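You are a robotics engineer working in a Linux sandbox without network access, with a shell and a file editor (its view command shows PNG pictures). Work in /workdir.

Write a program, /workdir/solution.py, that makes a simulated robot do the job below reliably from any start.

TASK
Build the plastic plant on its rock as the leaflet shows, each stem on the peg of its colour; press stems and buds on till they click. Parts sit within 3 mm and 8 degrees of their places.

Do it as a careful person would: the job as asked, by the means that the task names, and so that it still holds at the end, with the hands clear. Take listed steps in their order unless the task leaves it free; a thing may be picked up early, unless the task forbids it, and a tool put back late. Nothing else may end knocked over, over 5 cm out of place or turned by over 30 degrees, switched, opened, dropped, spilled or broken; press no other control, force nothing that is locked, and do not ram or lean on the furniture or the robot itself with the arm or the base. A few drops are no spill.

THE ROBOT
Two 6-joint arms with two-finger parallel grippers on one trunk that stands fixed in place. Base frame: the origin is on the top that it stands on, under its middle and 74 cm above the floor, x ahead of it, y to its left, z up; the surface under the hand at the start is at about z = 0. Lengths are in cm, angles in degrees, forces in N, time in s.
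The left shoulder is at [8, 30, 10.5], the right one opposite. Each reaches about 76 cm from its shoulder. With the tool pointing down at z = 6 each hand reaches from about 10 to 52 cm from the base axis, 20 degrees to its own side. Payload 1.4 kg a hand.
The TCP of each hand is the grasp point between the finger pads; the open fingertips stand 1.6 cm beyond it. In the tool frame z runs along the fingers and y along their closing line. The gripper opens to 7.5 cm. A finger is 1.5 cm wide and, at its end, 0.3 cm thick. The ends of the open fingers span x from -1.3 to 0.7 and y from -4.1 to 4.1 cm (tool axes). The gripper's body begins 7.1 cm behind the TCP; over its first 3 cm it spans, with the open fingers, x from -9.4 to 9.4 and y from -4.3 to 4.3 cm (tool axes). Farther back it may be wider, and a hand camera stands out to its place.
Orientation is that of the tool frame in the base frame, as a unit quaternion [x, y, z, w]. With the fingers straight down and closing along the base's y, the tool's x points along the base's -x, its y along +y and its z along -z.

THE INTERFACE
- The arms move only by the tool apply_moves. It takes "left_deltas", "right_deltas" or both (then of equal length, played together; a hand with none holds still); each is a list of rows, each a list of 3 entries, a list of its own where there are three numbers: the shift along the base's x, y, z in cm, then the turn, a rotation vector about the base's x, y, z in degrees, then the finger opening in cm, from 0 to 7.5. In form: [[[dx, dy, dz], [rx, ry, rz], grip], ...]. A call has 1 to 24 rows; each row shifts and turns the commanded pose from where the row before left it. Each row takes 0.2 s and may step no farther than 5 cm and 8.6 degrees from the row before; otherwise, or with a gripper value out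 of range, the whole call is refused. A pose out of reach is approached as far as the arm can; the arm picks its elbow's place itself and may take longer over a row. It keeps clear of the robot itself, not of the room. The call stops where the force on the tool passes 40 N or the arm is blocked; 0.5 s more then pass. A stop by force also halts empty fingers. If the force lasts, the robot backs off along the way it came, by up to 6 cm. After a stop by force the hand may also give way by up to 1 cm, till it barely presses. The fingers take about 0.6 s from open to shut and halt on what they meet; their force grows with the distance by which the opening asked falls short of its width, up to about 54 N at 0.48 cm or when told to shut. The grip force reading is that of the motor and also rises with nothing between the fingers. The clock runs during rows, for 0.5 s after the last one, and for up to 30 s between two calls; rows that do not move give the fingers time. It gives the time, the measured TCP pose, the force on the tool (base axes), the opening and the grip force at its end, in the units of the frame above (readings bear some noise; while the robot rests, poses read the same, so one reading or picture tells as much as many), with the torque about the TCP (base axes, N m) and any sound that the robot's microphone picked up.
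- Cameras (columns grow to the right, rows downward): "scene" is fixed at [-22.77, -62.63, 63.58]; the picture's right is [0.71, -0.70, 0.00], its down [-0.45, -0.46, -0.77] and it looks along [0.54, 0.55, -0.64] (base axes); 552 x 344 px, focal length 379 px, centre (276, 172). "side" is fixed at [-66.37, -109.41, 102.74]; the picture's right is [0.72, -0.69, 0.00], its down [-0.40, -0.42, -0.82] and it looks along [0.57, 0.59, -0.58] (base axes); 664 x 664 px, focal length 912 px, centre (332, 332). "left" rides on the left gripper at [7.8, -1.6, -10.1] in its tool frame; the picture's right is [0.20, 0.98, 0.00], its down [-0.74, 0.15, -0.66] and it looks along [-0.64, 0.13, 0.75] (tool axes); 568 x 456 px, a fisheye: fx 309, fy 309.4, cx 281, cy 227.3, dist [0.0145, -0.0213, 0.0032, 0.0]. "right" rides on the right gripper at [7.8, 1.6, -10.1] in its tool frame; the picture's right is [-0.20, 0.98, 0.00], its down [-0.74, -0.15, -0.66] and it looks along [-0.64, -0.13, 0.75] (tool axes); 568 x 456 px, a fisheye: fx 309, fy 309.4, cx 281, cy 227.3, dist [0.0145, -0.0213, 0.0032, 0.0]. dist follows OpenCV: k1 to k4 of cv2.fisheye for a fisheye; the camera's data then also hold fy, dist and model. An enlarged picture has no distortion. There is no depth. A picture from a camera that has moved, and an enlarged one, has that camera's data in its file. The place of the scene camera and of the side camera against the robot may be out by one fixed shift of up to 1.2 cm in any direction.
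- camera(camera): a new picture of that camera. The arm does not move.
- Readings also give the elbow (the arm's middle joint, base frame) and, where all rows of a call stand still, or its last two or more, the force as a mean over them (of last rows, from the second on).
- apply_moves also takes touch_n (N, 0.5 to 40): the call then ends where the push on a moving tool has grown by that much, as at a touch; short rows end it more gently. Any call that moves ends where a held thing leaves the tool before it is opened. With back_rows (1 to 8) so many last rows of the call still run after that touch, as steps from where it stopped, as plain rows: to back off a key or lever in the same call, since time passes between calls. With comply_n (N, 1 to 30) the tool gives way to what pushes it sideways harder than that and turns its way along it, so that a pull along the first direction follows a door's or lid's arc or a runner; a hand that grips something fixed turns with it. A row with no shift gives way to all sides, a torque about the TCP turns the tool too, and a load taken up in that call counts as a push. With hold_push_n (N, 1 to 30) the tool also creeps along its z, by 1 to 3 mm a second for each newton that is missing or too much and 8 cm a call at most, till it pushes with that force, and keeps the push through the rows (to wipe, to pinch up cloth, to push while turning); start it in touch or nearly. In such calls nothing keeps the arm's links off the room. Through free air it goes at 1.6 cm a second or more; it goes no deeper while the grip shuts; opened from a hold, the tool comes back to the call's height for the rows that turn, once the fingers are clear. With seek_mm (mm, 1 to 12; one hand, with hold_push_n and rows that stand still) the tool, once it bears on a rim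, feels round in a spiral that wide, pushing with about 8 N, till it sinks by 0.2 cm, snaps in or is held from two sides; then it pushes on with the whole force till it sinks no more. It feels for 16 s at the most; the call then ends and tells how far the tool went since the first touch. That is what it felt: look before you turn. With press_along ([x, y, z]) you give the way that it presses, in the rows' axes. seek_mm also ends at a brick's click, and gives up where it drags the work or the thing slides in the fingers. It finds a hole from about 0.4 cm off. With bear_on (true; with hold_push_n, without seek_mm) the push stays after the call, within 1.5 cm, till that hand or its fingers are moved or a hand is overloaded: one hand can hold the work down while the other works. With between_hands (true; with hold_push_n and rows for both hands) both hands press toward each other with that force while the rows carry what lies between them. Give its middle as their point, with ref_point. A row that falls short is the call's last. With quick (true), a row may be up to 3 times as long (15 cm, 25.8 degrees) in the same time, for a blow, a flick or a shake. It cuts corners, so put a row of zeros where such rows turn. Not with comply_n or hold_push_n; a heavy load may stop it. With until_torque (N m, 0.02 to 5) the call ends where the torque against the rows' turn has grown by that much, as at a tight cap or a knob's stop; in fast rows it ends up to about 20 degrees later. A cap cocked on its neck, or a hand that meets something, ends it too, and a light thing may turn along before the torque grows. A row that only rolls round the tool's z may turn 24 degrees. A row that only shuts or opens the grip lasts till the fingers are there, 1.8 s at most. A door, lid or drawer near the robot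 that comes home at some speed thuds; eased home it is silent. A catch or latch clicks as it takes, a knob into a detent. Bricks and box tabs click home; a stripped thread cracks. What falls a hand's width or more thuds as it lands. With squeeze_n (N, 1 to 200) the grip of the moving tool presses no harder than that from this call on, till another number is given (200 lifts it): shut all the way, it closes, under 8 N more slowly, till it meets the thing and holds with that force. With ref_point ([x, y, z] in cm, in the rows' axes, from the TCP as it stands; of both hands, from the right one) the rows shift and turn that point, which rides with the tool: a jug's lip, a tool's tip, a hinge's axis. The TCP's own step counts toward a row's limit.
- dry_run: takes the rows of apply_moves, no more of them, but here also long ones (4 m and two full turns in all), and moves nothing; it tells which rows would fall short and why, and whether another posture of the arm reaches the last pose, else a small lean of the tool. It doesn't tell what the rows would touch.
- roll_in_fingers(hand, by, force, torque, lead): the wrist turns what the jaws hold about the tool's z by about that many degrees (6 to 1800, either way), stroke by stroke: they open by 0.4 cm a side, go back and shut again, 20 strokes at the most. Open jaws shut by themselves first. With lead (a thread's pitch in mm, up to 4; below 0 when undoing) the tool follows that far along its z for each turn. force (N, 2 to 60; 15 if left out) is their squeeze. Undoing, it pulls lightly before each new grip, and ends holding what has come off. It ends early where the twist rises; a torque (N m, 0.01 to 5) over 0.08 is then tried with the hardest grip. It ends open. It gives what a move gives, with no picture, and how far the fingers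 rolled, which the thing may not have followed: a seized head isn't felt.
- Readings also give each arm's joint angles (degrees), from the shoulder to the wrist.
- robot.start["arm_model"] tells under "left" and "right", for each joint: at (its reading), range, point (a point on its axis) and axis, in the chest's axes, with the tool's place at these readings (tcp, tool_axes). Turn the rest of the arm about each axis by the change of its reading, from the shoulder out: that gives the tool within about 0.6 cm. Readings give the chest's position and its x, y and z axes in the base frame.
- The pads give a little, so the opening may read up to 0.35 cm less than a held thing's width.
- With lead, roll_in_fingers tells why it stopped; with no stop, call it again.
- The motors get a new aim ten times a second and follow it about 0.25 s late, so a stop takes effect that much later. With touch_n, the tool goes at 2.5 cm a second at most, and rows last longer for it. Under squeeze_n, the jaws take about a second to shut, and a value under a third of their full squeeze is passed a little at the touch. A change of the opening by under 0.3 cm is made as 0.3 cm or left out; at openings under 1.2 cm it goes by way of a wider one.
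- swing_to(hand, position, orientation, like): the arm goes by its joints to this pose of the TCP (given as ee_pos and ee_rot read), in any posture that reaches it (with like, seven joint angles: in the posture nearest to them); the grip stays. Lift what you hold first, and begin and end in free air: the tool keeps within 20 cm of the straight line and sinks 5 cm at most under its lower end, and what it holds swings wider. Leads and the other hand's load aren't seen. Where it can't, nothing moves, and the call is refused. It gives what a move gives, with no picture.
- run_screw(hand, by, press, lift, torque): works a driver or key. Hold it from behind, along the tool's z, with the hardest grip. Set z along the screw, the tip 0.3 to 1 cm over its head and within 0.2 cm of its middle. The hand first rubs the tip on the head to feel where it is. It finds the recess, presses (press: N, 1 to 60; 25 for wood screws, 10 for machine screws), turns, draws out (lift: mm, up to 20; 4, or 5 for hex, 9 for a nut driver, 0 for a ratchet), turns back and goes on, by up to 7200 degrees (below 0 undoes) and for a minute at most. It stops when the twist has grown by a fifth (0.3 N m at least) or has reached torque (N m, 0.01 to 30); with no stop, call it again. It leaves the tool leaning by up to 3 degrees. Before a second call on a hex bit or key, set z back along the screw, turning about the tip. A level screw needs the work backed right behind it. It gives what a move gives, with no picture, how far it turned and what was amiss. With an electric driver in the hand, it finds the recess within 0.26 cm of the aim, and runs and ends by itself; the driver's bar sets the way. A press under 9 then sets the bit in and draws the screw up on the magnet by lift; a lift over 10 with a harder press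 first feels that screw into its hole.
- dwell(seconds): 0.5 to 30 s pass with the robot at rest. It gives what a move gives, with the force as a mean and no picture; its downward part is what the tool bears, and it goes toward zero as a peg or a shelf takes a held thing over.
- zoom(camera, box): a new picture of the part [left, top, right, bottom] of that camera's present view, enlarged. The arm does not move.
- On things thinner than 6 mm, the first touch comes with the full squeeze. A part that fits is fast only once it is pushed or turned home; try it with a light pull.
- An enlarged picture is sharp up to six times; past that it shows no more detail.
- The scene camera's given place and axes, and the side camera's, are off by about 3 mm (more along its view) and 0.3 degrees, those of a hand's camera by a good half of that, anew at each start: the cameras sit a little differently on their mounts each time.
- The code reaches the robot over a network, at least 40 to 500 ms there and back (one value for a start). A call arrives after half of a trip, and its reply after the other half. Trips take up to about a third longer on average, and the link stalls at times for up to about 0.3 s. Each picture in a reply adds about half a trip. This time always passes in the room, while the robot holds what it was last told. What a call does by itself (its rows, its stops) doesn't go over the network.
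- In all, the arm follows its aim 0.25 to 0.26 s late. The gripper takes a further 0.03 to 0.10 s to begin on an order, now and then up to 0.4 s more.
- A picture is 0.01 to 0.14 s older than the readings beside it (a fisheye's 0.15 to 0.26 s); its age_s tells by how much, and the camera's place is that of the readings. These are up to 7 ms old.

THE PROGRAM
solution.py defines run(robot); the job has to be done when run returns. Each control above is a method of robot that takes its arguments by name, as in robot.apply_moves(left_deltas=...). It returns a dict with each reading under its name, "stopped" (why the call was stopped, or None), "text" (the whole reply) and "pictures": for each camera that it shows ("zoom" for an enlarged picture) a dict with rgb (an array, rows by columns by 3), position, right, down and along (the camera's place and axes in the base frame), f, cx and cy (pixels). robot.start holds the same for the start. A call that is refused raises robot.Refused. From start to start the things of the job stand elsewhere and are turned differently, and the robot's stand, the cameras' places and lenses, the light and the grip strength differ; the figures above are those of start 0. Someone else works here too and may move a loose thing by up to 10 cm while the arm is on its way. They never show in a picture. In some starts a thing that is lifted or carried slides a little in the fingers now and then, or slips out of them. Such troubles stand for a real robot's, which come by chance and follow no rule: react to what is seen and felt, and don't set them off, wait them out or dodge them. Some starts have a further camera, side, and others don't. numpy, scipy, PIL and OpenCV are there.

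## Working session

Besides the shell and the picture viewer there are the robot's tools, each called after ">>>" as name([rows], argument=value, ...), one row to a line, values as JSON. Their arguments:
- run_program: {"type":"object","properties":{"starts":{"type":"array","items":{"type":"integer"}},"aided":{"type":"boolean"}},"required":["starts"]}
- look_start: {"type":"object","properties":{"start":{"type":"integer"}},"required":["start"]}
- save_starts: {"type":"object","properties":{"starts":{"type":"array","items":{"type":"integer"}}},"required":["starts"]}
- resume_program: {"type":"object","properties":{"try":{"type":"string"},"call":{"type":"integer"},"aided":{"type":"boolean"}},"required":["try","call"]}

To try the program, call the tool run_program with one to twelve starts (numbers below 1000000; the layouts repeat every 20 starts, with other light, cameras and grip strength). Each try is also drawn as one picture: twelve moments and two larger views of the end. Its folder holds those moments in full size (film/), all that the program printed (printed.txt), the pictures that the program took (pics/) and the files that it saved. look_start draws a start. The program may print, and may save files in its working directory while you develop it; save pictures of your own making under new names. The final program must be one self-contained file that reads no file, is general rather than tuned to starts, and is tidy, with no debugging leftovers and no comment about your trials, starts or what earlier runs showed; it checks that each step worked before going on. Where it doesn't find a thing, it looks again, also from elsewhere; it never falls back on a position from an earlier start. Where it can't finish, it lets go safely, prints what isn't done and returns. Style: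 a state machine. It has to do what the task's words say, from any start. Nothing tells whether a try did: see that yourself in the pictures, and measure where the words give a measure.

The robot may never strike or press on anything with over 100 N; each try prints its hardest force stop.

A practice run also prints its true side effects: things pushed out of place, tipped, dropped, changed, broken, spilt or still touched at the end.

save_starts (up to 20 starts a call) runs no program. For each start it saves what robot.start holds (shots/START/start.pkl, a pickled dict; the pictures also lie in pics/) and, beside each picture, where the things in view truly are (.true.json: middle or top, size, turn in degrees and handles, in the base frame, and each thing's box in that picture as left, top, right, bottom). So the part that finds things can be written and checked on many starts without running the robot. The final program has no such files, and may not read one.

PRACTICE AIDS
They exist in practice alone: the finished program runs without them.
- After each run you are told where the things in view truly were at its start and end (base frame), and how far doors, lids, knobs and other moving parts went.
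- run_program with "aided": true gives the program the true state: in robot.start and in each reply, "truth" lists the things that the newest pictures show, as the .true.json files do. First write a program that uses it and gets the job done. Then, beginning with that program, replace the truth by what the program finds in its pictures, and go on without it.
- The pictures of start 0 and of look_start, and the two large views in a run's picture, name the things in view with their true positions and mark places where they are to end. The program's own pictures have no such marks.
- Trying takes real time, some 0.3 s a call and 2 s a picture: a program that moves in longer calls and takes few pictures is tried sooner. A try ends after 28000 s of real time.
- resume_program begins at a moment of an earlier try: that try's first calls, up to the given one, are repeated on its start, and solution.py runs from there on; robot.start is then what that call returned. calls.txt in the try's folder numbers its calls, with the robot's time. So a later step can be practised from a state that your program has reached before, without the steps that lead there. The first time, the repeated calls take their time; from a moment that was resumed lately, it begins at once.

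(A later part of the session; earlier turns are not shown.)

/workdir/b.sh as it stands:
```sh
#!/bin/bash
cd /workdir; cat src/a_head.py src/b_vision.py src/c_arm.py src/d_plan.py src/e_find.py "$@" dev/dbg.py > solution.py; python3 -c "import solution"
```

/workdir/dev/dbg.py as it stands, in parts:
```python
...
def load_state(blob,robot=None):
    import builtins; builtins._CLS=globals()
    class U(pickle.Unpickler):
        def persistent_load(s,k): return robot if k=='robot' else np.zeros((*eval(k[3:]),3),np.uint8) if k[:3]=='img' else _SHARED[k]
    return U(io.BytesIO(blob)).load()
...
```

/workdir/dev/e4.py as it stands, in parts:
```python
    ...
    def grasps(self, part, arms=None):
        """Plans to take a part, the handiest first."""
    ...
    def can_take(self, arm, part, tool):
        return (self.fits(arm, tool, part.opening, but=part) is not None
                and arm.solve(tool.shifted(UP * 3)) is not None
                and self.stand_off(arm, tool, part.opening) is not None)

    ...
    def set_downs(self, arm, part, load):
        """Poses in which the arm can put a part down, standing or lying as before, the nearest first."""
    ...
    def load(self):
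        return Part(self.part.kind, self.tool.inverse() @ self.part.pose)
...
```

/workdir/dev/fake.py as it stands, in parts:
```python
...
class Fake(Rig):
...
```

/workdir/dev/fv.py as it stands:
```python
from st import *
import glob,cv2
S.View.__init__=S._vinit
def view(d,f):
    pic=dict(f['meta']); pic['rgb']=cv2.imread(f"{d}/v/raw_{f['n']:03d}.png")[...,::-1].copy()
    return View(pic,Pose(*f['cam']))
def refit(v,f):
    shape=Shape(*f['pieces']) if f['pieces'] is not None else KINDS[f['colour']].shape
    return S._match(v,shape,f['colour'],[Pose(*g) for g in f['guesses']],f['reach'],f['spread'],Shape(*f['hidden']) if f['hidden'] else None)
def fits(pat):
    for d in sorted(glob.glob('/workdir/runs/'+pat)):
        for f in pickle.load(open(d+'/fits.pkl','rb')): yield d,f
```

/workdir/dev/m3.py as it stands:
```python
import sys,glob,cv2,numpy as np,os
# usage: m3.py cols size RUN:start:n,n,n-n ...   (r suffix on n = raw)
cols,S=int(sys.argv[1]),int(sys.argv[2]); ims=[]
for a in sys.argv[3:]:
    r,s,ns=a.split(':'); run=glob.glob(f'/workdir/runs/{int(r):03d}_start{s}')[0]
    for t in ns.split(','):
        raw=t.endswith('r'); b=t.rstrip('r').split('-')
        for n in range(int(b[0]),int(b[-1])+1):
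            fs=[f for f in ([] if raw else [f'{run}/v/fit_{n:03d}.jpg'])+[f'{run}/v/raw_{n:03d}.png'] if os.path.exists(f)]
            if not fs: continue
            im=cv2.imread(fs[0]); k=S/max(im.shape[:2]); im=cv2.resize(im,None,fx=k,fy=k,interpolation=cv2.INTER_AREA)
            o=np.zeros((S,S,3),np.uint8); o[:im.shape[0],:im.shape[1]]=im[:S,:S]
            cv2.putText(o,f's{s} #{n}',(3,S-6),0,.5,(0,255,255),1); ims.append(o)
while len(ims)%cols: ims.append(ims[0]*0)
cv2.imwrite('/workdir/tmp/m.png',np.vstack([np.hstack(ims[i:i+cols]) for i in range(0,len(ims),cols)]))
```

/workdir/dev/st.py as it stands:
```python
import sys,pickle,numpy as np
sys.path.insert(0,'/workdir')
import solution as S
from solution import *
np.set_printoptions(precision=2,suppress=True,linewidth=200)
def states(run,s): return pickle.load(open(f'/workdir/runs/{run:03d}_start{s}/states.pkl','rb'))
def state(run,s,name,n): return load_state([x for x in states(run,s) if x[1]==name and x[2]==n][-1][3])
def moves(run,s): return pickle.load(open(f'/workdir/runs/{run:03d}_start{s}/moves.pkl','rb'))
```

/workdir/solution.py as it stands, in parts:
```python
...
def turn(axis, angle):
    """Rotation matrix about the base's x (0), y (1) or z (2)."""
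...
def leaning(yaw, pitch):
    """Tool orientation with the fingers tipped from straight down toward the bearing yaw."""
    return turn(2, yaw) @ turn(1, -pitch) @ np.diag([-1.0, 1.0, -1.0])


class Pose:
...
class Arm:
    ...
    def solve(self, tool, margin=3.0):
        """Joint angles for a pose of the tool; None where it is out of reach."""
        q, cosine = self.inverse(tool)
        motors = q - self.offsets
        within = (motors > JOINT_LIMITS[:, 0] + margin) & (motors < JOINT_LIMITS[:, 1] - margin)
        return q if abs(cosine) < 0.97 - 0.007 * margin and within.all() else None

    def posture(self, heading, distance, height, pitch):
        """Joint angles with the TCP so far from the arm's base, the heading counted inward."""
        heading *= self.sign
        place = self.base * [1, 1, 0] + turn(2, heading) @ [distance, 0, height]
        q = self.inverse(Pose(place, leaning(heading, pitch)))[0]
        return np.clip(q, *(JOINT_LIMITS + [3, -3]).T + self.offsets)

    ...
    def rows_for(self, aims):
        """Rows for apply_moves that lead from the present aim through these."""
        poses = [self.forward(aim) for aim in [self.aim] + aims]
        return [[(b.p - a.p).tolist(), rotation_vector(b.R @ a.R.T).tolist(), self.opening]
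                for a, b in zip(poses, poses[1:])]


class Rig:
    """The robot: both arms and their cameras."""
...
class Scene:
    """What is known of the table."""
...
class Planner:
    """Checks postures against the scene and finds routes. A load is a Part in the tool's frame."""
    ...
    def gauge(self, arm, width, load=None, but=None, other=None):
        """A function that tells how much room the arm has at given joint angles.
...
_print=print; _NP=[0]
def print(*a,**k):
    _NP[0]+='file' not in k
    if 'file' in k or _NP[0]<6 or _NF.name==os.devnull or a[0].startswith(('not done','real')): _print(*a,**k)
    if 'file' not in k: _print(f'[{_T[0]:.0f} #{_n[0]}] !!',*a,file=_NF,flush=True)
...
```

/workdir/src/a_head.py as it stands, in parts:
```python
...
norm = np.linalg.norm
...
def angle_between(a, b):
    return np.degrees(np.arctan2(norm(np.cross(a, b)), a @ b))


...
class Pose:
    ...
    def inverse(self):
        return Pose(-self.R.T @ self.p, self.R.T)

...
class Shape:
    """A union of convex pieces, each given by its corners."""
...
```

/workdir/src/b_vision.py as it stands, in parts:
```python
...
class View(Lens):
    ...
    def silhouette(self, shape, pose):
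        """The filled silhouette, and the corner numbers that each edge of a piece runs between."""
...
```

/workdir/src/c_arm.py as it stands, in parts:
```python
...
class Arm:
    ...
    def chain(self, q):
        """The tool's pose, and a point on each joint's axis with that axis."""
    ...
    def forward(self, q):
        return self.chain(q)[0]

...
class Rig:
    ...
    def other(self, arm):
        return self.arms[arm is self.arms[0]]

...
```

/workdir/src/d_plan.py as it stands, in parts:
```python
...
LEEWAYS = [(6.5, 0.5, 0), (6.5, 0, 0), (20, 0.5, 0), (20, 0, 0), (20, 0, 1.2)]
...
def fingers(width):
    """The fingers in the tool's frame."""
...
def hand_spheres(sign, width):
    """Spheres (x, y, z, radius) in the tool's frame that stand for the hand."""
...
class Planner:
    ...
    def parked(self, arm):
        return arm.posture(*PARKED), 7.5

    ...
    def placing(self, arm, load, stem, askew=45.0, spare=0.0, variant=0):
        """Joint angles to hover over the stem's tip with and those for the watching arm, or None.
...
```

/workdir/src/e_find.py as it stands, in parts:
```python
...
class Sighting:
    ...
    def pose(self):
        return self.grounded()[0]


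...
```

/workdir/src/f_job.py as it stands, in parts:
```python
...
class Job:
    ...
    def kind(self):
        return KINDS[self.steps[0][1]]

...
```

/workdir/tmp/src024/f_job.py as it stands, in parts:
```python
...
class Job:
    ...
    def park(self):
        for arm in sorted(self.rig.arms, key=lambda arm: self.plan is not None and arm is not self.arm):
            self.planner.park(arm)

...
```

```bash
cd /workdir; cat > dev/t_guard.py <<'E'

def run(robot):
    import re
    rig=Rig(robot); sc=Scene(); P=Planner(rig,sc); rng=np.random.default_rng(1); out=[]
    for a in rig.arms: P.park(a)
    a=rig.arms[1]
    def dry(a,qs):
        r=robot.dry_run(**{a.side+'_deltas':a.rows_for([q-a.offsets for q in qs])}); return r
    n=0
    while n<700:
        h=rng.uniform(-80,100); d=rng.uniform(7,30); z=rng.uniform(1,22); pitch=rng.uniform(-35,100); aside=rng.uniform(-110,110)*(rng.random()<.6)
        tool=Pose(a.base*[1,1,0]+turn(2,h)@[d,0,z],leaning(h+aside,pitch)); q=a.solve(tool,2.)
        if q is None: continue
        room=P.gauge(a,2.6)(q)
        if room>5: continue
        q0=a.posture(q[0],28,24,20); a.opening=2.6
        qs=list(np.linspace(a.aim,q0,5)[1:])+list(np.linspace(q0,q,41)[21:])
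        try: r=dry(a,qs)
        except robot.Refused as e: print(e); continue
        n+=1; out.append((np.array(qs),r['text']))
        if n<4: _print(r['text'][:600], [k for k in r])
    pickle.dump(out,open('guard.pkl','wb'))
E
./b.sh src/f_job.py; cat dev/t_guard.py >> solution.py
```

```text
(no output)
```

>>> run_program(starts=[2])

```text
start 2: the program ran to its end; ended at 232 s after 704 calls; force stops 0; side effects: none; picture: runs/029_start2/film.png
truly, at the start (base frame, cm): cast rock base middle [33.0, 2.0, 1.4], turned -90.0 degrees; broad green leaf ring middle [45.0, 18.8, 1.3], turned 90.0 degrees; feathery teal leaf ring middle [45.0, 26.7, 1.3], turned 113.0 degrees; feathery teal leaf ring middle [36.0, 26.7, 1.3], turned 136.0 degrees; red leaf ring middle [33.7, -22.7, 1.3], turned 159.0 degrees; small yellow leaf ring middle [33.8, -30.7, 1.3], turned -178.0 degrees; broad green leaf ring middle [36.0, 34.6, 1.3], turned 101.0 degrees; broad green leaf ring middle [36.0, 18.8, 1.3], turned 124.0 degrees; feathery teal leaf ring middle [27.0, 34.6, 1.3], turned 147.0 degrees; feathery teal leaf ring middle [27.0, 26.7, 1.3], turned 170.0 degrees; red leaf ring middle [15.5, -33.1, 0.9], turned -100.0 degrees; small yellow leaf ring middle [33.8, -14.7, 1.3], turned -144.0 degrees; broad green leaf ring middle [27.0, 18.8, 1.3], turned 112.0 degrees; red leaf ring middle [26.6, -14.6, 1.3], turned 135.0 degrees; small yellow leaf ring middle [26.7, -22.7, 1.3], turned 158.0 degrees; black plant stem middle [46.0, -30.7, 6.3], turned -90.0 degrees
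truly, at the end (base frame, cm): cast rock base middle [33.0, 2.0, 1.4], turned -90.0 degrees; broad green leaf ring middle [45.0, 18.8, 1.3], turned 90.0 degrees; feathery teal leaf ring middle [45.0, 26.7, 1.3], turned 113.0 degrees; feathery teal leaf ring middle [36.0, 26.7, 1.3], turned 136.0 degrees; red leaf ring middle [33.7, -22.7, 1.3], turned 159.0 degrees; small yellow leaf ring middle [33.8, -30.7, 1.3], turned -178.0 degrees; broad green leaf ring middle [36.0, 34.6, 1.3], turned 101.0 degrees; broad green leaf ring middle [36.0, 18.8, 1.3], turned 124.0 degrees; feathery teal leaf ring middle [27.0, 34.6, 1.3], turned 147.0 degrees; feathery teal leaf ring middle [27.0, 26.7, 1.3], turned 170.0 degrees; red leaf ring middle [15.5, -33.1, 0.9], turned -100.0 degrees; small yellow leaf ring middle [33.8, -14.7, 1.3], turned -144.0 degrees; broad green leaf ring middle [27.0, 18.8, 1.3], turned 112.0 degrees; red leaf ring middle [26.6, -14.6, 1.3], turned 135.0 degrees; small yellow leaf ring middle [26.7, -22.7, 1.3], turned 158.0 degrees; black plant stem middle [46.0, -30.7, 6.3], turned -90.0 degrees
every row is in reach ['stopped', 'text', 'every row is in reach', 'pictures']
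right hand would fall short: row 17, 18, 19, 20, 21, 22, 23, 24 (row 17: the arm would meet the robot's body; short by 0.3 cm and 0.0 degrees; no clear posture reaches the last pose from here; it does with the tool turned by [-1.0, 15.0, 1.0] degrees about the base axes) ['stopped', 'text', 'right hand would fall short', 'pictures']
every row is in reach ['stopped', 'text', 'every row is in reach', 'pictures']
```

```bash
cd /workdir; ./b.sh src/f_job.py; cat > dev/g2.py <<'E'
from fake import *
import re
from collections import Counter
out=pickle.load(open('/workdir/runs/029_start2/guard.pkl','rb'))
class R: start=pickle.load(open('/workdir/shots/2/start.pkl','rb'))
rig=Fake(R); rig.legs=[]; sc=Scene(); P=Planner(rig,sc)
for a in rig.arms: P.park(a)
a=rig.arms[1]; room=P.gauge(a,2.6)
print(Counter((re.search(r'\(row \d+: ([^;]*)',t) or [0,t[:30]])[1] for q,t in out))
bad=[];good=[]
for qs,t in out:
    m=re.search(r'\(row (\d+): ([^;]*); short by ([\d.]+)',t)
    if m and 'body' in m[2]:
        k=int(m[1])-1; bad.append(qs[k]); good+=list(qs[4:max(4,k-1)])
    elif not m: good+=list(qs[4:])
pickle.dump((bad,good),open('/workdir/tmp/guard.pkl','wb'))
r=np.array([room(q) for q in bad]); print(len(bad),len(good),np.percentile(r,[0,10,50,75,90,95,100]))
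hs=hand_spheres(1,3)
for q,x in sorted(zip(bad,r),key=lambda e:-e[1])[:25]:
    tool,pl,_=a.chain(q); pts=tool@hs[:,:3]
    ua=np.linspace(pl[1],pl[2],27); D=norm(pts[:,None]-ua,axis=-1)-hs[:,3:]; i,j=np.unravel_index(D.argmin(),D.shape)
    db=np.hypot(*(pts[:,:2]-a.base[:2]).T)-hs[:,3]+100*(pts[:,2]>13); k=db.argmin()
    print(f'{x:.1f}',q.round(),tool.p,'ua %.1f'%D.min(),hs[i,:3],j,'base %.1f'%db[k],hs[k,:3],pts[k]-a.base*[1,1,0])
E
cd dev; python3 g2.py
```

```text
Counter({'every row is in reach': 510, "the arm would meet the robot's body": 190})
190 12306 [-8.8 -6.  -1.6 -0.5  0.2  1.1  4.1]
4.1 [-87. -23. 136.  72.  70. -95.] [  8.4 -44.4   6.2] ua 8.0 [-0.4  4.7 -6. ] 0 base 9.8 [-2.3  4.7 -6. ] [  1.9 -10.2  12.9]
3.6 [-97.  -4. 134.  71.  72.  35.] [ 12.1 -42.3   6.1] ua 7.4 [ 1.5 -4.7 -6. ] 1 base 9.3 [ 1.5 -4.7 -6. ] [ 1.6 -9.7 12. ]
3.2 [-89.   3. 124.  76.  80.  17.] [ 10.4 -43.1   6.9] ua 7.1 [ 9.6 -0.4 -8.3] 8 base 11.7 [ 0.7 -1.8  1.6] [  3.1 -11.3   5.7]
2.7 [-94. -44. 155.  32.  35. -47.] [ 16.5 -48.8   9. ] ua 6.6 [  6.3   3.6 -13. ] 0 base 8.0 [  9.6   3.6 -13. ] [-2.1 -8.4  6.4]
2.1 [ 83. -43. 157.  28. 112.  24.] [ 13.  -10.5   4.4] ua 6.0 [  9.6  -0.4 -13. ] 0 base 6.8 [  9.6  -0.4 -13. ] [-2.8  6.9  7.3]
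1.7 [ 91. -18. 133.  70.  95. -39.] [ 10.  -16.9   7.4] ua 7.0 [ 7.9  3.6 -8.3] 5 base 11.2 [ 0.7  2.8 -2.8] [ 2.  11.1 10.3]
1.6 [-125.  -25.  139.   74.   75.   45.] [  6.5 -41.9   8. ] ua 5.4 [ 1.5 -4.7 -6. ] 1 base 7.9 [-2.3 -4.7 -6. ] [-4.1 -7.4 12.7]
1.2 [-66. -33. 140.  68.  94.  35.] [ 11.8 -40.1   7. ] ua 5.1 [ 1.5 -4.7 -6. ] 0 base 6.6 [ 1.5 -4.7 -6. ] [ 1.6 -7.  12.7]
1.1 [-62. -41. 136.  77.  75. -61.] [ 11.5 -39.3   9.8] ua 4.9 [ 1.5  4.7 -6. ] 1 base 7.7 [ 0.7  2.8 -2.8] [ 4.  -6.5 12.3]
1.1 [-30. -38. 137.  80.  93.  85.] [ 17.3 -32.4   9.2] ua 5.9 [-2.3 -4.7 -6. ] 1 base 8.2 [-3.5 -3.  -3.4] [ 7.1 -4.1 12.8]
1.1 [-103.  -36.  137.   75.   90.   52.] [  7.1 -41.4   9.1] ua 5.2 [ 1.5 -4.7 -6. ] 1 base 8.4 [ 0.7 -2.8 -2.8] [ 0.5 -8.4 11.6]
1.0 [-46. -27. 147.  60.  87.  55.] [ 17.3 -35.4   3. ] ua 5.0 [ 1.5 -4.7 -7.3] 0 base 6.8 [  1.5  -4.7 -10. ] [ 6.6 -3.4 13. ]
0.9 [125.  -2.  79.  83.  90.  -0.] [-10.  -7.  24.] ua 12.5 [  9.6  -0.4 -13. ] 22 base 113.9 [  9.6  -0.4 -13. ] [-8.  12.2 32.9]
0.7 [ 65. -38. 138.  75.  95.  52.] [  8.5 -19.6   8.7] ua 4.5 [ 1.5 -4.7 -6. ] 1 base 7.7 [ 0.7 -2.8 -2.8] [ 2.1  7.4 11.3]
0.7 [124.  -2.  79.  83.  90.  -0.] [-9.8 -6.9 24. ] ua 12.5 [  9.6  -0.4 -13. ] 22 base 113.9 [  9.6  -0.4 -13. ] [-7.9 12.2 32.9]
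0.7 [-21. -43. 135.  83. 112.  72.] [ 14.1 -35.7  10.7] ua 4.5 [ 1.5 -4.7 -6. ] 2 base 6.9 [ 0.7 -2.6 -1.9] [ 5.6 -4.1 12.2]
0.6 [ -9. -38. 138.  77. 111.  70.] [ 16.6 -33.6   8.7] ua 4.5 [ 1.5 -4.7 -6. ] 0 base 8.1 [ 0.7 -2.8 -2.8] [ 7.7 -2.4 11.3]
0.4 [-75. -35. 140.  74.  63. -76.] [ 12.7 -40.    7.3] ua 4.3 [ 1.5  4.7 -6. ] 0 base 5.9 [ 1.5  4.7 -6. ] [ 2.5 -6.  12.4]
0.3 [-67. -36. 154.  26.  59. -34.] [ 20.3 -47.2   5.1] ua 6.1 [  9.6   3.6 -13. ] 0 base 7.2 [  9.6   3.6 -13. ] [ 0.9 -7.7  7.3]
0.2 [-23. -32. 154.  57. 136.  87.] [ 13.9 -43.1   3. ] ua 5.2 [  1.5  -4.7 -10. ] 0 base 6.9 [  1.5  -4.7 -10. ] [ 6.6 -3.7  8.8]
0.2 [ 81. -59. 141.  45.  90.   0.] [  9.1 -11.   15.4] ua 4.1 [  9.6  -0.4 -11.4] 0 base 6.2 [ 9.6 -0.4 -8.3] [ 1.5  6.6 12.7]
0.2 [ 42. -31. 140.  75. 121.  90.] [ 17.7 -25.8   6.7] ua 4.7 [ 1.5 -4.7 -6. ] 0 base 6.6 [ 1.5 -4.7 -6. ] [ 5.6  4.6 11.5]
0.2 [ 91. -62. 143.  42.  83.  -4.] [  3.7 -10.5  16.1] ua 4.1 [  9.6   0.9 -11.4] 0 base 6.9 [ 9.6  0.9 -8.3] [-1.3  7.3 12.5]
0.1 [-56. -45. 139.  49.  90.   0.] [ 16.6 -45.8  11.3] ua 4.0 [ 9.6 -0.4 -9.9] 0 base 5.8 [ 9.6 -0.4 -8.3] [ 3.2 -5.5 12.3]
0.0 [-42. -51. 141.  46.  90.   0.] [ 20.4 -43.2  12.4] ua 3.9 [ 9.6 -0.4 -9.9] 0 base 5.2 [ 9.6 -0.4 -9.9] [ 4.  -4.2 13. ]
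```

```bash
cd /workdir/dev; cat > g3.py <<'E'
from fake import *
bad,good=pickle.load(open('/workdir/tmp/guard.pkl','rb'))
class R: start=pickle.load(open('/workdir/shots/2/start.pkl','rb'))
rig=Fake(R); rig.legs=[]; sc=Scene(); P=Planner(rig,sc)
for a in rig.arms: P.park(a)
a=rig.arms[1]; room=P.gauge(a,2.6); hs=hand_spheres(1,3)
def feat(Q):
    r=np.array([room(q) for q in Q]); Q=[q for q,x in zip(Q,r) if -1<x<7]; r=r[(r>-1)&(r<7)]
    pts=np.array([a.forward(q)@hs[:,:3] for q in Q]); 
    ua=np.array([(norm(p[:,None]-np.linspace(*a.chain(q)[1][1:3],10),axis=-1)).min() for p,q in zip(pts,Q)])
    return r,pts,ua,np.array(Q)
B=feat(bad); G=feat(good[::3])
def rm(F,dx,dy,rad,top):
    p=F[1]; d=np.hypot(p[...,0]-6-dx,abs(p[...,1]+30)-dy)-rad
    return np.minimum(F[0],(np.maximum(d,p[...,2]-top)-hs[:,3]).min(1))
res=[]
for dx,dy,rad,top in product((0,-1,1),(3,5,7),(3.5,4.5,5.5,6.5),(3,5,6,7,8,9,11)):
    b=rm(B,dx,dy,rad,top); g=rm(G,dx,dy,rad,top)
    res.append(((b>.7).sum(),((g<.7)&(G[0]>.7)).sum(),dx,dy,rad,top,np.sort(b)[-4:].round(1)))
print(len(G[0]))
for k in range(0,12):
    r=[x for x in res if x[0]==k]
    if r: print(min(r,key=lambda x:x[1]))
b=rm(B,0,5,5.5,7)
for i in np.argsort(-b)[:12]: print(b[i].round(1),B[3][i].round(),a.forward(B[3][i]).p,B[2][i].round(1))
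# lowest clear points of the hand around the base
p=G[1].reshape(-1,3); rr=np.tile(hs[:,3],len(G[1]))
for y in range(-14,15,2): print(y,[ (lambda m: '%4.1f'%(p[m,2]-rr[m]).min() if m.any() else '   -')((abs(p[:,0]-6-x)<1)&(abs(p[:,1]+30-y)<1)) for x in range(-6,11,2)])
E
python3 g3.py
```

```text
2578
(np.int64(1), np.int64(65), 1, 5, 6.5, 11, array([0.3, 0.6, 0.7, 0.9]))
(np.int64(2), np.int64(15), 1, 7, 4.5, 8, array([0.7, 0.7, 0.9, 1.1]))
(np.int64(3), np.int64(21), -1, 5, 6.5, 9, array([0.7, 0.9, 1. , 1.1]))
(np.int64(4), np.int64(10), 0, 7, 5.5, 7, array([0.9, 1. , 1.1, 1.1]))
(np.int64(5), np.int64(5), 0, 7, 5.5, 6, array([1. , 1.1, 1.1, 1.1]))
(np.int64(6), np.int64(4), -1, 7, 5.5, 6, array([1.1, 1.1, 1.1, 1.1]))
(np.int64(7), np.int64(3), 0, 7, 5.5, 5, array([1.1, 1.1, 1.1, 1.1]))
(np.int64(8), np.int64(3), -1, 7, 5.5, 5, array([1.1, 1.1, 1.1, 1.1]))
(np.int64(9), np.int64(2), -1, 5, 4.5, 7, array([1.7, 2.6, 2.7, 3. ]))
(np.int64(10), np.int64(1), 1, 3, 6.5, 5, array([1.7, 1.8, 2.1, 2.7]))
(np.int64(11), np.int64(0), 0, 3, 4.5, 6, array([1.7, 3.2, 3.6, 4.1]))
1.7 [-87. -23. 136.  72.  70. -95.] [  8.4 -44.4   6.2] 8.6
1.5 [-89.   3. 124.  76.  80.  17.] [ 10.4 -43.1   6.9] 7.7
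1.3 [-97.  -4. 134.  71.  72.  35.] [ 12.1 -42.3   6.1] 8.1
1.3 [ 91. -18. 133.  70.  95. -39.] [ 10.  -16.9   7.4] 7.6
1.1 [-30. -38. 137.  80.  93.  85.] [ 17.3 -32.4   9.2] 6.5
1.1 [-62. -41. 136.  77.  75. -61.] [ 11.5 -39.3   9.8] 5.6
1.0 [-46. -27. 147.  60.  87.  55.] [ 17.3 -35.4   3. ] 5.6
0.9 [125.  -2.  79.  83.  90.  -0.] [-10.  -7.  24.] 13.2
0.7 [124.  -2.  79.  83.  90.  -0.] [-9.8 -6.9 24. ] 13.2
0.7 [-21. -43. 135.  83. 112.  72.] [ 14.1 -35.7  10.7] 5.2
0.6 [ -9. -38. 138.  77. 111.  70.] [ 16.6 -33.6   8.7] 5.1
0.4 [-75. -35. 140.  74.  63. -76.] [ 12.7 -40.    7.3] 4.9
-14 ['10.6', ' 9.2', ' 7.1', ' 6.3', ' 6.0', ' 5.1', ' 3.9', ' 3.0', ' 2.3']
-12 [' 9.9', ' 7.9', ' 7.2', ' 6.3', ' 5.5', ' 5.5', ' 5.8', ' 2.8', ' 3.2']
-10 ['12.3', ' 8.8', ' 8.1', ' 7.2', ' 6.3', ' 5.6', ' 5.5', ' 4.8', ' 5.1']
-8 ['12.5', '13.3', ' 8.2', ' 7.6', ' 6.3', ' 5.0', ' 5.8', ' 4.5', ' 3.1']
-6 ['15.5', '15.9', '13.4', '13.4', ' 7.7', ' 6.3', ' 5.0', ' 5.6', ' 3.1']
-4 ['   -', '18.3', '18.5', '14.7', '13.6', ' 7.9', ' 7.7', ' 6.5', ' 6.3']
-2 ['18.2', '17.2', '15.2', '15.8', '13.6', '10.0', ' 9.3', ' 8.6', ' 7.3']
0 ['18.2', '16.2', '15.2', '15.3', '15.1', '14.3', ' 9.0', ' 5.0', ' 8.3']
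2 ['13.7', '15.2', '15.0', '15.3', '14.9', '13.2', ' 2.2', ' 2.2', ' 3.6']
4 ['13.7', '14.2', '14.8', '13.9', '14.2', ' 6.0', ' 3.0', ' 2.2', ' 2.2']
6 ['10.8', ' 8.7', ' 7.7', ' 8.9', '10.8', ' 4.6', ' 3.8', ' 3.8', ' 3.0']
8 ['10.5', ' 8.4', ' 7.4', ' 8.7', ' 8.9', ' 6.7', ' 6.5', ' 3.6', ' 4.6']
10 [' 7.9', ' 6.7', ' 5.6', ' 5.6', ' 6.7', ' 6.5', ' 3.6', ' 3.3', ' 3.8']
12 ['12.0', ' 5.5', ' 5.5', ' 5.4', ' 6.8', ' 6.2', ' 2.6', ' 3.3', ' 4.0']
14 [' 9.7', ' 6.6', ' 6.2', ' 0.3', '-2.0', '-2.3', '-2.6', ' 2.6', ' 2.6']
```

```bash
cd /workdir; grep -h "out of reach" runs/02[0-8]*/log.txt | sed 's/.*(row [0-9]*: //; s/;.*//' | sort | uniq -c; cat > dev/g4.py <<'E'
from st import *
j=state(28,28,'choose',222)
for p in j.scene.loose: print(p.kind.colour,p.pose.p,p.pose.axis,p.pose.tilt)
print(j.scene.rock.p,j.scene.bounds)
j=state(28,28,'choose',226)
for p in j.scene.loose: print(p.kind.colour,p.pose.p,p.pose.axis,p.pose.tilt)
E
cd dev; python3 g4.py; cd ..; python3 dev/m3.py 4 400 28:28:223r,224-226,249-252
```

```text
      1 [1613 #270] !! recover: the pose is out of reach
      4 joint 1 at its end (1 is at the shoulder)
      3 joint 1, 4 at its end (1 is at the shoulder)
     29 joint 4 at its end (1 is at the shoulder)
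      1 joint 4, 5 at its end (1 is at the shoulder)
      3 the arm can't take that pose from this posture
      4 the arm would meet the other arm
      7 the arm would meet the robot's body
purple [ 42.71 -20.34   1.05] [-0.81 -0.56  0.15] 81.44892890974333
pink [ 39.86 -26.59   0.41] [0. 0. 1.] 5.730008131299135e-11
[32.73  2.18  1.94] (np.float64(49.50050560029397), np.float64(-40.337247889376386), np.float64(35.048510675343294))
pink [ 37.06 -19.93   1.79] [ 0.61 -0.76 -0.24] 103.77642417520653
purple [ 42.85 -20.22   1.01] [-0.8  -0.57  0.18] 79.87209219184311
```

View /workdir/tmp/m.png

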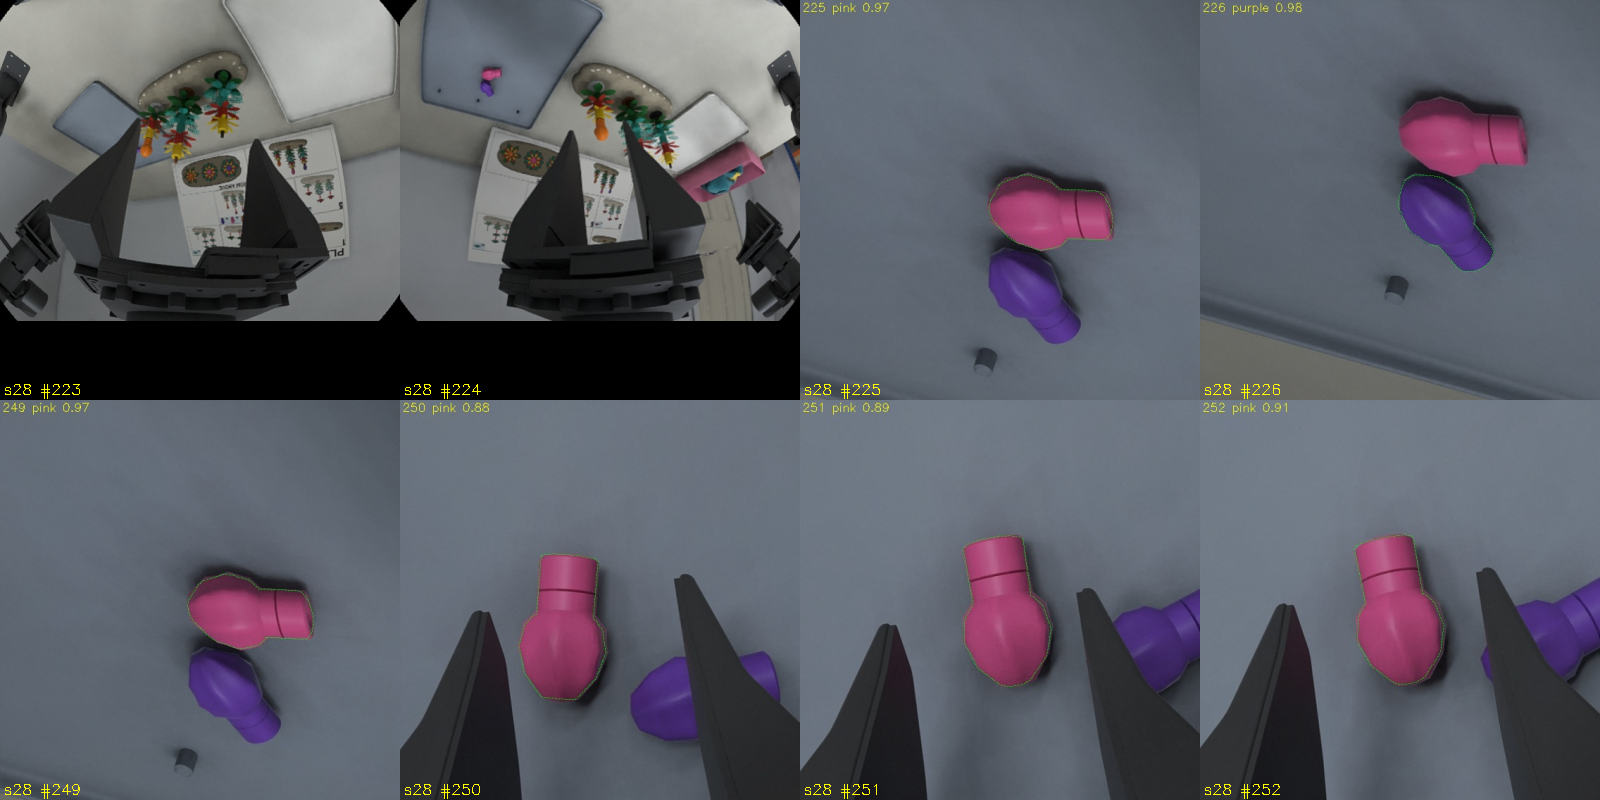

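```bash
cd /workdir/dev; cat > g5.py <<'E'
from st import *
import time
for n in (222,226):
  j=state(28,28,'choose',n); P=j.planner; sc=j.scene; sc.verge,P.spare,sc.brush=LEEWAYS[1]
  part=[p for p in sc.loose if p.kind.colour=='purple'][0]
  for pl in P.grasps(part):
    a=pl.arm; q=a.solve(pl.tool)
    print(a.side,'th %.0f'%angle_between(pl.tool.axis,-part.pose.axis),q.round(),'room %.1f'%P.gauge(a,part.opening,None,part,P.parked(j.rig.other(a)))(q),P.can_take(a,part,pl.tool),P.placing(a,pl.load,'black',25.) is not None,P.placing(a,pl.load,'black',45.) is not None,len(list(P.set_downs(a,part,pl.load))))
E
python3 g5.py
```

```text
(no output)
```

```bash
cd /workdir; grep -A45 "#305\]" runs/028_start22/log.txt | grep -v "align\|call" | cut -c1-170 | head -48; echo; grep "#29[5-9]\]" runs/028_start29/log.txt | grep -v "align\|call" | cut -c1-170 | head -32; echo;  grep "#34[56]\]" runs/028_start25/log.txt | grep -v "align\|call" | cut -c1-170 | head -22
```

```text
[1852 #305] INSERT
[1856 #306] insert 0.6 0.57 [-0.5  0.8 -0.5]
[1856 #306] SLIDE
[1858 #306] RELEASE
[1874 #307] check 0.83 [-0.29 -0.48  0.77] spin -0
[1874 #307] CONFIRM
[1874 #307] !! no click
[1874 #307] APPROACH black purple left [33.4   9.39 12.74] pitch 22 
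[1888 #308] GRASP
[1895 #308] PRESS
[1896 #308] press 5 [-0.04  0.05 -0.09] [ 1.19 -1.4   4.18] 1.89
[1898 #308] press 8 [-0.06  0.06 -0.19] [ 0.79 -1.5   7.41] 1.89
[1899 #308] press 11 [-0.04  0.06 -0.27] [ 0.92 -1.52 12.37] 1.89
[1902 #308] press 14 [-0.09  0.01 -0.31] [ 1.11 -0.59 15.53] 1.89
[1905 #308] press 17 [-0.09  0.04 -0.36] [ 0.22 -0.03 18.34] 1.89
[1908 #308] press 20 [-0.17  0.1  -0.43] [-0.26  0.62 20.46] 1.89
[1911 #308] press 23 [-0.29  0.2  -0.82] [ 0.07  0.14 22.02] 1.89
[1914 #308] press 26 [-0.3   0.17 -0.97] [ 1.02 -0.49 27.16] 1.89
[1917 #308] press 29 [-0.27  0.17 -1.01] [-0.96  0.74 29.37] 1.89
[1920 #308] press 32 [-0.28  0.15 -1.06] [-0.55  0.77 33.25] 1.89
[1923 #308] RELEASE
[1929 #309] check 0.89 [-0.53  0.14 -0.1 ] spin 0
[1929 #309] CONFIRM
[1929 #309] !! no click
[1929 #309] APPROACH black purple left [33.23  9.59 13.24] pitch 22 
[1934 #310] GRASP
[1941 #310]    >> None ['heard: snap']
[1941 #310] PRESS
[1943 #310] RELEASE
[1950 #311] check 0.86 [-0.52  0.23  0.06] spin -0
[1950 #311] CONFIRM
[1950 #311] CHOOSE
[1950 #311] APPROACH brown pink right [ 39.71 -25.99   1.57] pitch 80 
[1960 #312] CHOOSE
[1960 #312] APPROACH brown pink right [ 40.1  -26.93   0.25] pitch 30 
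[1967 #313] GRASP
[1977 #314] load 0.92 [ 0.37  0.04 -0.32] turn 3 1.84
[1977 #314] CARRY
[2000 #315] ALIGN
[2011 #321] INSERT
[2014 #322] insert 0.6 0.50 [-0.5 -0.6 -0.2]

[1708 #295] INSERT
[1710 #296] insert 0.6 0.73 [-3.8 -3.5 -1.9]
[1710 #296] PRESS
[1712 #296] press 5 [-0.04 -0.02 -0.05] [-0.35  0.02  2.74] 1.81
[1713 #296] press 8 [-0.07  0.02 -0.09] [ 2.68  4.45 10.05] 1.81
[1714 #296] press 11 [-0.13 -0.05 -0.15] [ 3.2   4.68 12.99] 1.81
[1718 #296] press 14 [-0.16 -0.08 -0.23] [-1.28 -2.2  10.08] 1.81
[1720 #296] press 17 [-0.28 -0.07 -0.31] [ 0.27 -0.44 14.6 ] 1.81
[1724 #296] press 20 [-0.26 -0.13 -0.4 ] [-1.78 -2.64 15.61] 1.81
[1726 #296] press 23 [-0.33 -0.09 -0.45] [-2.02 -3.79 18.55] 1.81
[1730 #296] press 26 [-0.36 -0.22 -0.71] [-1.27 -2.46 21.18] 1.81
[1732 #296] RELEASE
[1746 #297] check 0.91 [-0.37 -0.52  0.76] spin 0
[1746 #297] CONFIRM
[1746 #297] !! no click
[1746 #297] APPROACH black purple left [33.16  8.66 12.74] pitch 22 
[1758 #298] GRASP
[1766 #298]    >> None ['heard: snap']
[1766 #298] PRESS
[1768 #298] RELEASE
[1775 #299] check 0.97 [-0.38  0.4   0.58] spin -0
[1775 #299] CONFIRM
[1775 #299] CHOOSE
[1775 #299] APPROACH brown pink right [ 41.32 -22.16   1.05] pitch 78 

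[2233 #345] insert 0.6 0.56 [-0.3  0.1  0.4]
[2233 #345] PRESS
[2236 #345] press 5 [ 0.02  0.01 -0.14] [2.26 1.02 6.99] 1.81
[2238 #345] press 8 [ 0.03 -0.02 -0.17] [ 1.01  0.64 10.23] 1.81
[2239 #345] press 11 [-0.    0.01 -0.18] [ 1.93  0.45 14.22] 1.81
[2243 #345] press 14 [ 0.   -0.07 -0.25] [ 0.41  0.59 15.65] 1.81
[2246 #345] press 17 [-0.01 -0.1  -0.32] [-0.41 -0.25 17.87] 1.81
[2250 #345] press 20 [-0.01 -0.16 -0.38] [-0.01  0.23 21.69] 1.81
[2253 #345] press 23 [-0.08 -0.18 -0.6 ] [-0.86  0.   22.71] 1.81
[2256 #345] press 26 [-0.12 -0.16 -0.87] [-0.23  0.24 26.41] 1.81
[2260 #345] press 29 [-0.09 -0.13 -0.88] [-0.15 -0.27 30.64] 1.81
[2264 #345] press 32 [-0.07 -0.15 -0.92] [-0.91 -0.45 33.  ] 1.81
[2266 #345] RELEASE
[2268 #345]    >> None ['heard: snap']
[2282 #346] check 0.88 [-0.92 -0.2   0.78] spin 0
[2282 #346] CONFIRM
[2282 #346] CHOOSE
[2282 #346] APPROACH black purple right [ 39.8  -29.58   0.41] pitch 22 
```

```bash
cd /workdir/dev; cat > g6.py <<'E'
from fv import *
import os
def chroma(c): c=np.asarray(c,float); return np.log(c[[0,2]]/c[1])
for d in sorted(glob.glob('/workdir/runs/028*')+glob.glob('/workdir/runs/025*')):
    j=load_state(pickle.load(open(d+'/states.pkl','rb'))[0][3]); V=pickle.load(open(d+'/views.pkl','rb')); F=pickle.load(open(d+'/fits.pkl','rb'))
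    fing={};
    for k,v in enumerate([v for v in V if v['meta'].get('model')=='fisheye'][:6]):
        a=j.rig.arms[int(v['cam'][0][1]<0)] if k<2 else None
        if a is None: break
        vw=view(d,dict(v)); tool=vw.pose@a.mount.inverse()
        m=cv2.erode(vw.silhouette(fingers(7.5),tool)[0],np.ones((11,11)))>0
        rgb=cv2.imread(f"{d}/v/raw_{v['n']:03d}.png")[...,::-1]; fing[a.side]=(np.median(rgb[m],0),rgb[m&(rgb.max(-1)<110)].mean(0),np.median(rgb[vw.covered==0],0))
    # which camera: by the focal length / mount is unknown in zooms, so use position against the last known arms
    W={'left':[],'right':[]}
    M=pickle.load(open(d+'/moves.pkl','rb'))
    for f in F:
        if f['colour']=='white' and f['q']>.28 and f['pieces'] is not None and len(f['pieces'])==1 and np.ptp(f['pieces'][0][:,0])<.5:
            cams={}
            for a in j.rig.arms:
                ms=[m for m in M if m['side']==a.side and m['n']<f['n']]; cams[a.side]=norm((a.forward(ms[-1]['m'])@a.mount).p-f['cam'][0])
            side=min(cams,key=cams.get); vw=view(d,f); m=cv2.erode(vw.silhouette(Shape(*f['pieces']),Pose(*f['pose']))[0],np.ones((5,5)))>0
            rgb=cv2.imread(f"{d}/v/raw_{f['n']:03d}.png")[...,::-1]
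            if m.any(): W[side].append(np.r_[chroma(np.median(rgb[m],0)),np.median(vw.hsv[m][:,1]),f['q']])
    for s in fing: print(d[-11:],s[0],fing[s][0],chroma(fing[s][1]),'scene',chroma(fing[s][2]),'rod',np.median(W[s],0) if W[s] else None,'minq %.2f maxsat %.2f'%(min(w[3] for w in W[s]),max(w[2] for w in W[s])) if W[s] else '')
E
python3 g6.py
```

```text
/025_start1 l [43. 42. 39.] [ 0.02 -0.06] scene [ 0.03 -0.1 ] rod [ 0.03 -0.11  0.12  0.82] minq 0.62 maxsat 0.16
/025_start1 r [34. 34. 32.] [ 0.   -0.07] scene [ 0.01 -0.09] rod [ 0.01 -0.1   0.1   0.98] minq 0.65 maxsat 0.13
025_start10 l [43. 42. 42.] [ 0.02 -0.02] scene [ 0.02 -0.05] rod [ 0.02 -0.06  0.07  0.99] minq 0.93 maxsat 0.09
025_start10 r [34. 34. 33.] [-0.   -0.03] scene [ 0.01 -0.04] rod [ 0.01 -0.07  0.07  0.96] minq 0.76 maxsat 0.12
025_start12 l [51. 52. 51.] [-0.01 -0.02] scene [ 0.   -0.03] rod [-0.01 -0.05  0.05  0.99] minq 0.95 maxsat 0.07
025_start12 r [47. 45. 43.] [ 0.03 -0.05] scene [ 0.02 -0.05] rod [ 0.03 -0.08  0.11  0.97] minq 0.72 maxsat 0.15
/025_start3 l [50. 47. 47.] [ 0.05 -0.  ] scene [ 0.04 -0.01] rod [ 0.05 -0.05  0.09  0.98] minq 0.91 maxsat 0.10
/025_start3 r [45. 42. 39.] [ 0.08 -0.09] scene [ 0.05 -0.08] rod [ 0.08 -0.12  0.17  0.87] minq 0.62 maxsat 0.20
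/025_start4 l [35. 35. 34.] [ 0.01 -0.02] scene [ 0.   -0.04] rod [ 0.01 -0.06  0.08  0.92] minq 0.67 maxsat 0.12
/025_start4 r [38. 36. 35.] [ 0.05 -0.02] scene [ 0.03 -0.03] rod [ 0.05 -0.06  0.11  0.94] minq 0.79 maxsat 0.14
/025_start5 l [45. 44. 41.] [ 0.04 -0.05] scene [ 0.03 -0.04] rod [ 0.03 -0.09  0.12  0.67] minq 0.56 maxsat 0.12
/025_start5 r [43. 46. 47.] [-0.06  0.02] scene [-0.05  0.01] rod [-0.06  0.    0.06  0.94] minq 0.92 maxsat 0.07
/025_start8 l [51. 49. 44.] [ 0.04 -0.1 ] scene [ 0.02 -0.1 ] rod [ 0.04 -0.13  0.16  0.99] minq 0.48 maxsat 0.21
/025_start8 r [44. 43. 40.] [ 0.02 -0.07] scene [ 0.   -0.06] rod [ 0.03 -0.11  0.12  0.96] minq 0.71 maxsat 0.35
/025_start9 l [43. 39. 36.] [ 0.09 -0.08] scene [ 0.08 -0.1 ] rod [ 0.08 -0.12  0.18  0.9 ] minq 0.61 maxsat 0.19
/025_start9 r [44. 41. 37.] [ 0.07 -0.09] scene [ 0.07 -0.12] rod [ 0.08 -0.13  0.18  0.81] minq 0.41 maxsat 0.21
028_start21 l [48. 47. 45.] [ 0.   -0.06] scene [ 0.02 -0.07] rod [ 0.01 -0.1   0.11  0.94] minq 0.73 maxsat 0.12
028_start21 r [47. 44. 40.] [ 0.07 -0.1 ] scene [ 0.05 -0.12] rod [ 0.06 -0.12  0.17  0.92] minq 0.63 maxsat 0.19
028_start22 l [38. 39. 37.] [-0.02 -0.03] scene [-0.02 -0.05] rod [-0.01 -0.09  0.08  0.95] minq 0.78 maxsat 0.08
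028_start22 r [38. 35. 31.] [ 0.09 -0.11] scene [ 0.07 -0.11] rod [ 0.09 -0.15  0.22  0.44] minq 0.29 maxsat 0.25
028_start23 l [49. 50. 48.] [-0.03 -0.02] scene [-0.03 -0.04] rod [-0.01 -0.07  0.07  0.94] minq 0.79 maxsat 0.09
028_start23 r [41. 41. 39.] [ 0.01 -0.03] scene [-0.01 -0.03] rod [ 0.02 -0.07  0.08  0.96] minq 0.76 maxsat 0.13
028_start25 l [50. 44. 40.] [ 0.13 -0.1 ] scene [ 0.12 -0.11] rod [ 0.12 -0.16  0.25  0.47] minq 0.38 maxsat 0.25
028_start25 r [38. 37. 35.] [ 0.03 -0.04] scene [ 0.02 -0.06] rod [ 0.03 -0.07  0.09  0.94] minq 0.69 maxsat 0.14
028_start26 l [55. 52. 48.] [ 0.06 -0.07] scene [ 0.04 -0.07] rod [ 0.05 -0.09  0.14  0.99] minq 0.84 maxsat 0.14
028_start26 r [43. 42. 40.] [ 0.02 -0.04] scene [ 0.   -0.03] rod [ 0.02 -0.08  0.1   0.98] minq 0.58 maxsat 0.22
028_start27 l [39. 37. 35.] [ 0.06 -0.04] scene [ 0.05 -0.04] rod [ 0.05 -0.09  0.13  0.66] minq 0.55 maxsat 0.15
028_start27 r [44. 40. 38.] [ 0.09 -0.06] scene [ 0.08 -0.06] rod [ 0.07 -0.08  0.14  0.93] minq 0.43 maxsat 0.22
028_start28 l [33. 34. 33.] [-0.01 -0.01] scene [-0.02 -0.03] rod [-0.01 -0.07  0.07  0.95] minq 0.86 maxsat 0.08
028_start28 r [33. 33. 33.] [-0.02  0.01] scene [-0.02  0.  ] rod [ 0.01 -0.03  0.04  0.95] minq 0.88 maxsat 0.08
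028_start29 l [47. 47. 48.] [-0.01  0.03] scene [-0.01  0.01] rod [ 0.   -0.02  0.02  0.98] minq 0.91 maxsat 0.05
028_start29 r [42. 42. 43.] [-0.01  0.02] scene [-0.02  0.01] rod [ 0.   -0.02  0.03  0.93] minq 0.91 maxsat 0.05
```

```bash
cd /workdir; grep "#1[0-9][0-9]\]" runs/028_start29/log.txt | sed -n '/#167\] APP/,/#204\] CONF/p' | grep "APPR\|load\|align\|insert\|slid\|check" | cut -c1-150; echo; grep "#13[0-9]\]\|#14[01]\]" runs/028_start22/log.txt | grep "APPR\|load\|align\|insert\|slid\|check\|>>" | cut -c1-150; for s in 21 22 23 25 26 27 28 29; do echo $s $(grep check runs/028_start$s/log.txt | sed 's/.*spin //' | tail -n +4 | head -14); done
```

```text
[852 #167] APPROACH black teal left [45.04 20.66  0.4 ] pitch 22 
[873 #169] load 0.91 [-0.12 -0.06  0.02] turn 1 1.19
[887 #172] align 0 [ 0.03 -0.08 -1.21] [-0.5 -0.6 -0.1] miss 0.10 gap 1.20
[903 #174] align 1 [ 0.03 -0.   -1.37] [-0.3 -0.5  0.4] miss 0.16 gap 1.35
[917 #176] align 2 [ 0.27 -0.08 -1.54] [-0.4 -1.1  0.9] miss 0.11 gap 1.54
[924 #178] align 3 [ 0.04 -0.12 -0.64] [ 0.7 -0.1  1.5] miss 0.08 gap 0.64
[929 #180] align 4 [ 0.04 -0.1  -0.68] [ 0.8 -0.1  1.7] miss 0.06 gap 0.68
[932 #181] insert 0.6 0.52 [-0.8  1.7 -1.3]
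[935 #181] slid 2.3 [ 0.9 -0.9  0.5]
[950 #182] check 0.63 [-0.17  0.22  0.21] spin -6
[950 #182] APPROACH brown teal left [26.08 35.08  0.41] pitch 22 
[969 #184] load 0.92 [-0.07 -0.02 -0.04] turn 1 1.18
[985 #187] align 0 [-0.09 -0.09 -1.32] [-0.9 -0.9  0. ] miss 0.24 gap 1.28
[1000 #189] align 1 [ 0.11 -0.2  -1.33] [-0.8 -1.2  0.6] miss 0.06 gap 1.33
[1004 #190] insert 0.6 0.49 [-2.4  1.7 -1.9]
[1006 #190] slid 4.1 [ 1.7 -1.8  1.2]
[1020 #191] check 0.80 [-0.22  0.15  0.17] spin -4
[1020 #191] APPROACH brown teal left [26.12 27.24  0.41] pitch 22 
[1039 #193] load 0.91 [-0.08  0.07 -0.01] turn 1 1.16
[1055 #196] align 0 [-0.21 -0.08 -1.4 ] [-0.5 -0.5 -0.1] miss 0.38 gap 1.35
[1061 #198] align 1 [ 0.24 -0.04 -1.29] [-0.3 -1.5  0. ] miss 0.15 gap 1.29

[598 #130] APPROACH brown green left [33.22 20.38  0.4 ] pitch 22 
[615 #132] load 0.91 [ 0.11  0.1  -0.02] turn 0 1.24
[634 #135] align 0 [ 0.29 -0.03 -1.12] [-1.2 -1.3  0. ] miss 0.19 gap 1.12
[641 #137] align 1 [ 0.08 -0.21 -1.18] [-1.6 -0.5 -0.2] miss 0.09 gap 1.18
[644 #139] align 2 [ 0.13 -0.17 -1.16] [-1.4 -0.6 -0.1] miss 0.04 gap 1.16
[648 #140] insert 0.6 0.67 [-0.6  1.   0.1]
[651 #140]    >> None ['heard: thud']
[664 #141] check 0.94 [ 0.1  -0.06 -0.09] spin 1
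[664 #141] APPROACH brown green left [45.52 18.96  0.4 ] pitch 22 
21 0 -1 0 0 -1 1 -1 0 -0 -2 -0 0 0 1
22 0 -0 1 1 0 -2 -1 -3 1 1 -1 0 -0 1
23 -1 -1 0 -0 0 -0 -1 0 1 -0 4 -1 -1 -2
25 0 -1 1 -1 -1 2 -0 1 0 -0 0 1 0 -0
26 -0 1 -1 -0 0 1 -1 -1 -0 2 -0 -0 -1 0
27 0 0 -1 -0 -0 -2 2 2 1 1 1 1 -1 1
28 0 -0 -0 0 0 -1 -1 0 1 -0 1 1 0 -0
29 -1 -0 0 0 -0 -6 -4 1 0 0 -1 -1 0 -0
```

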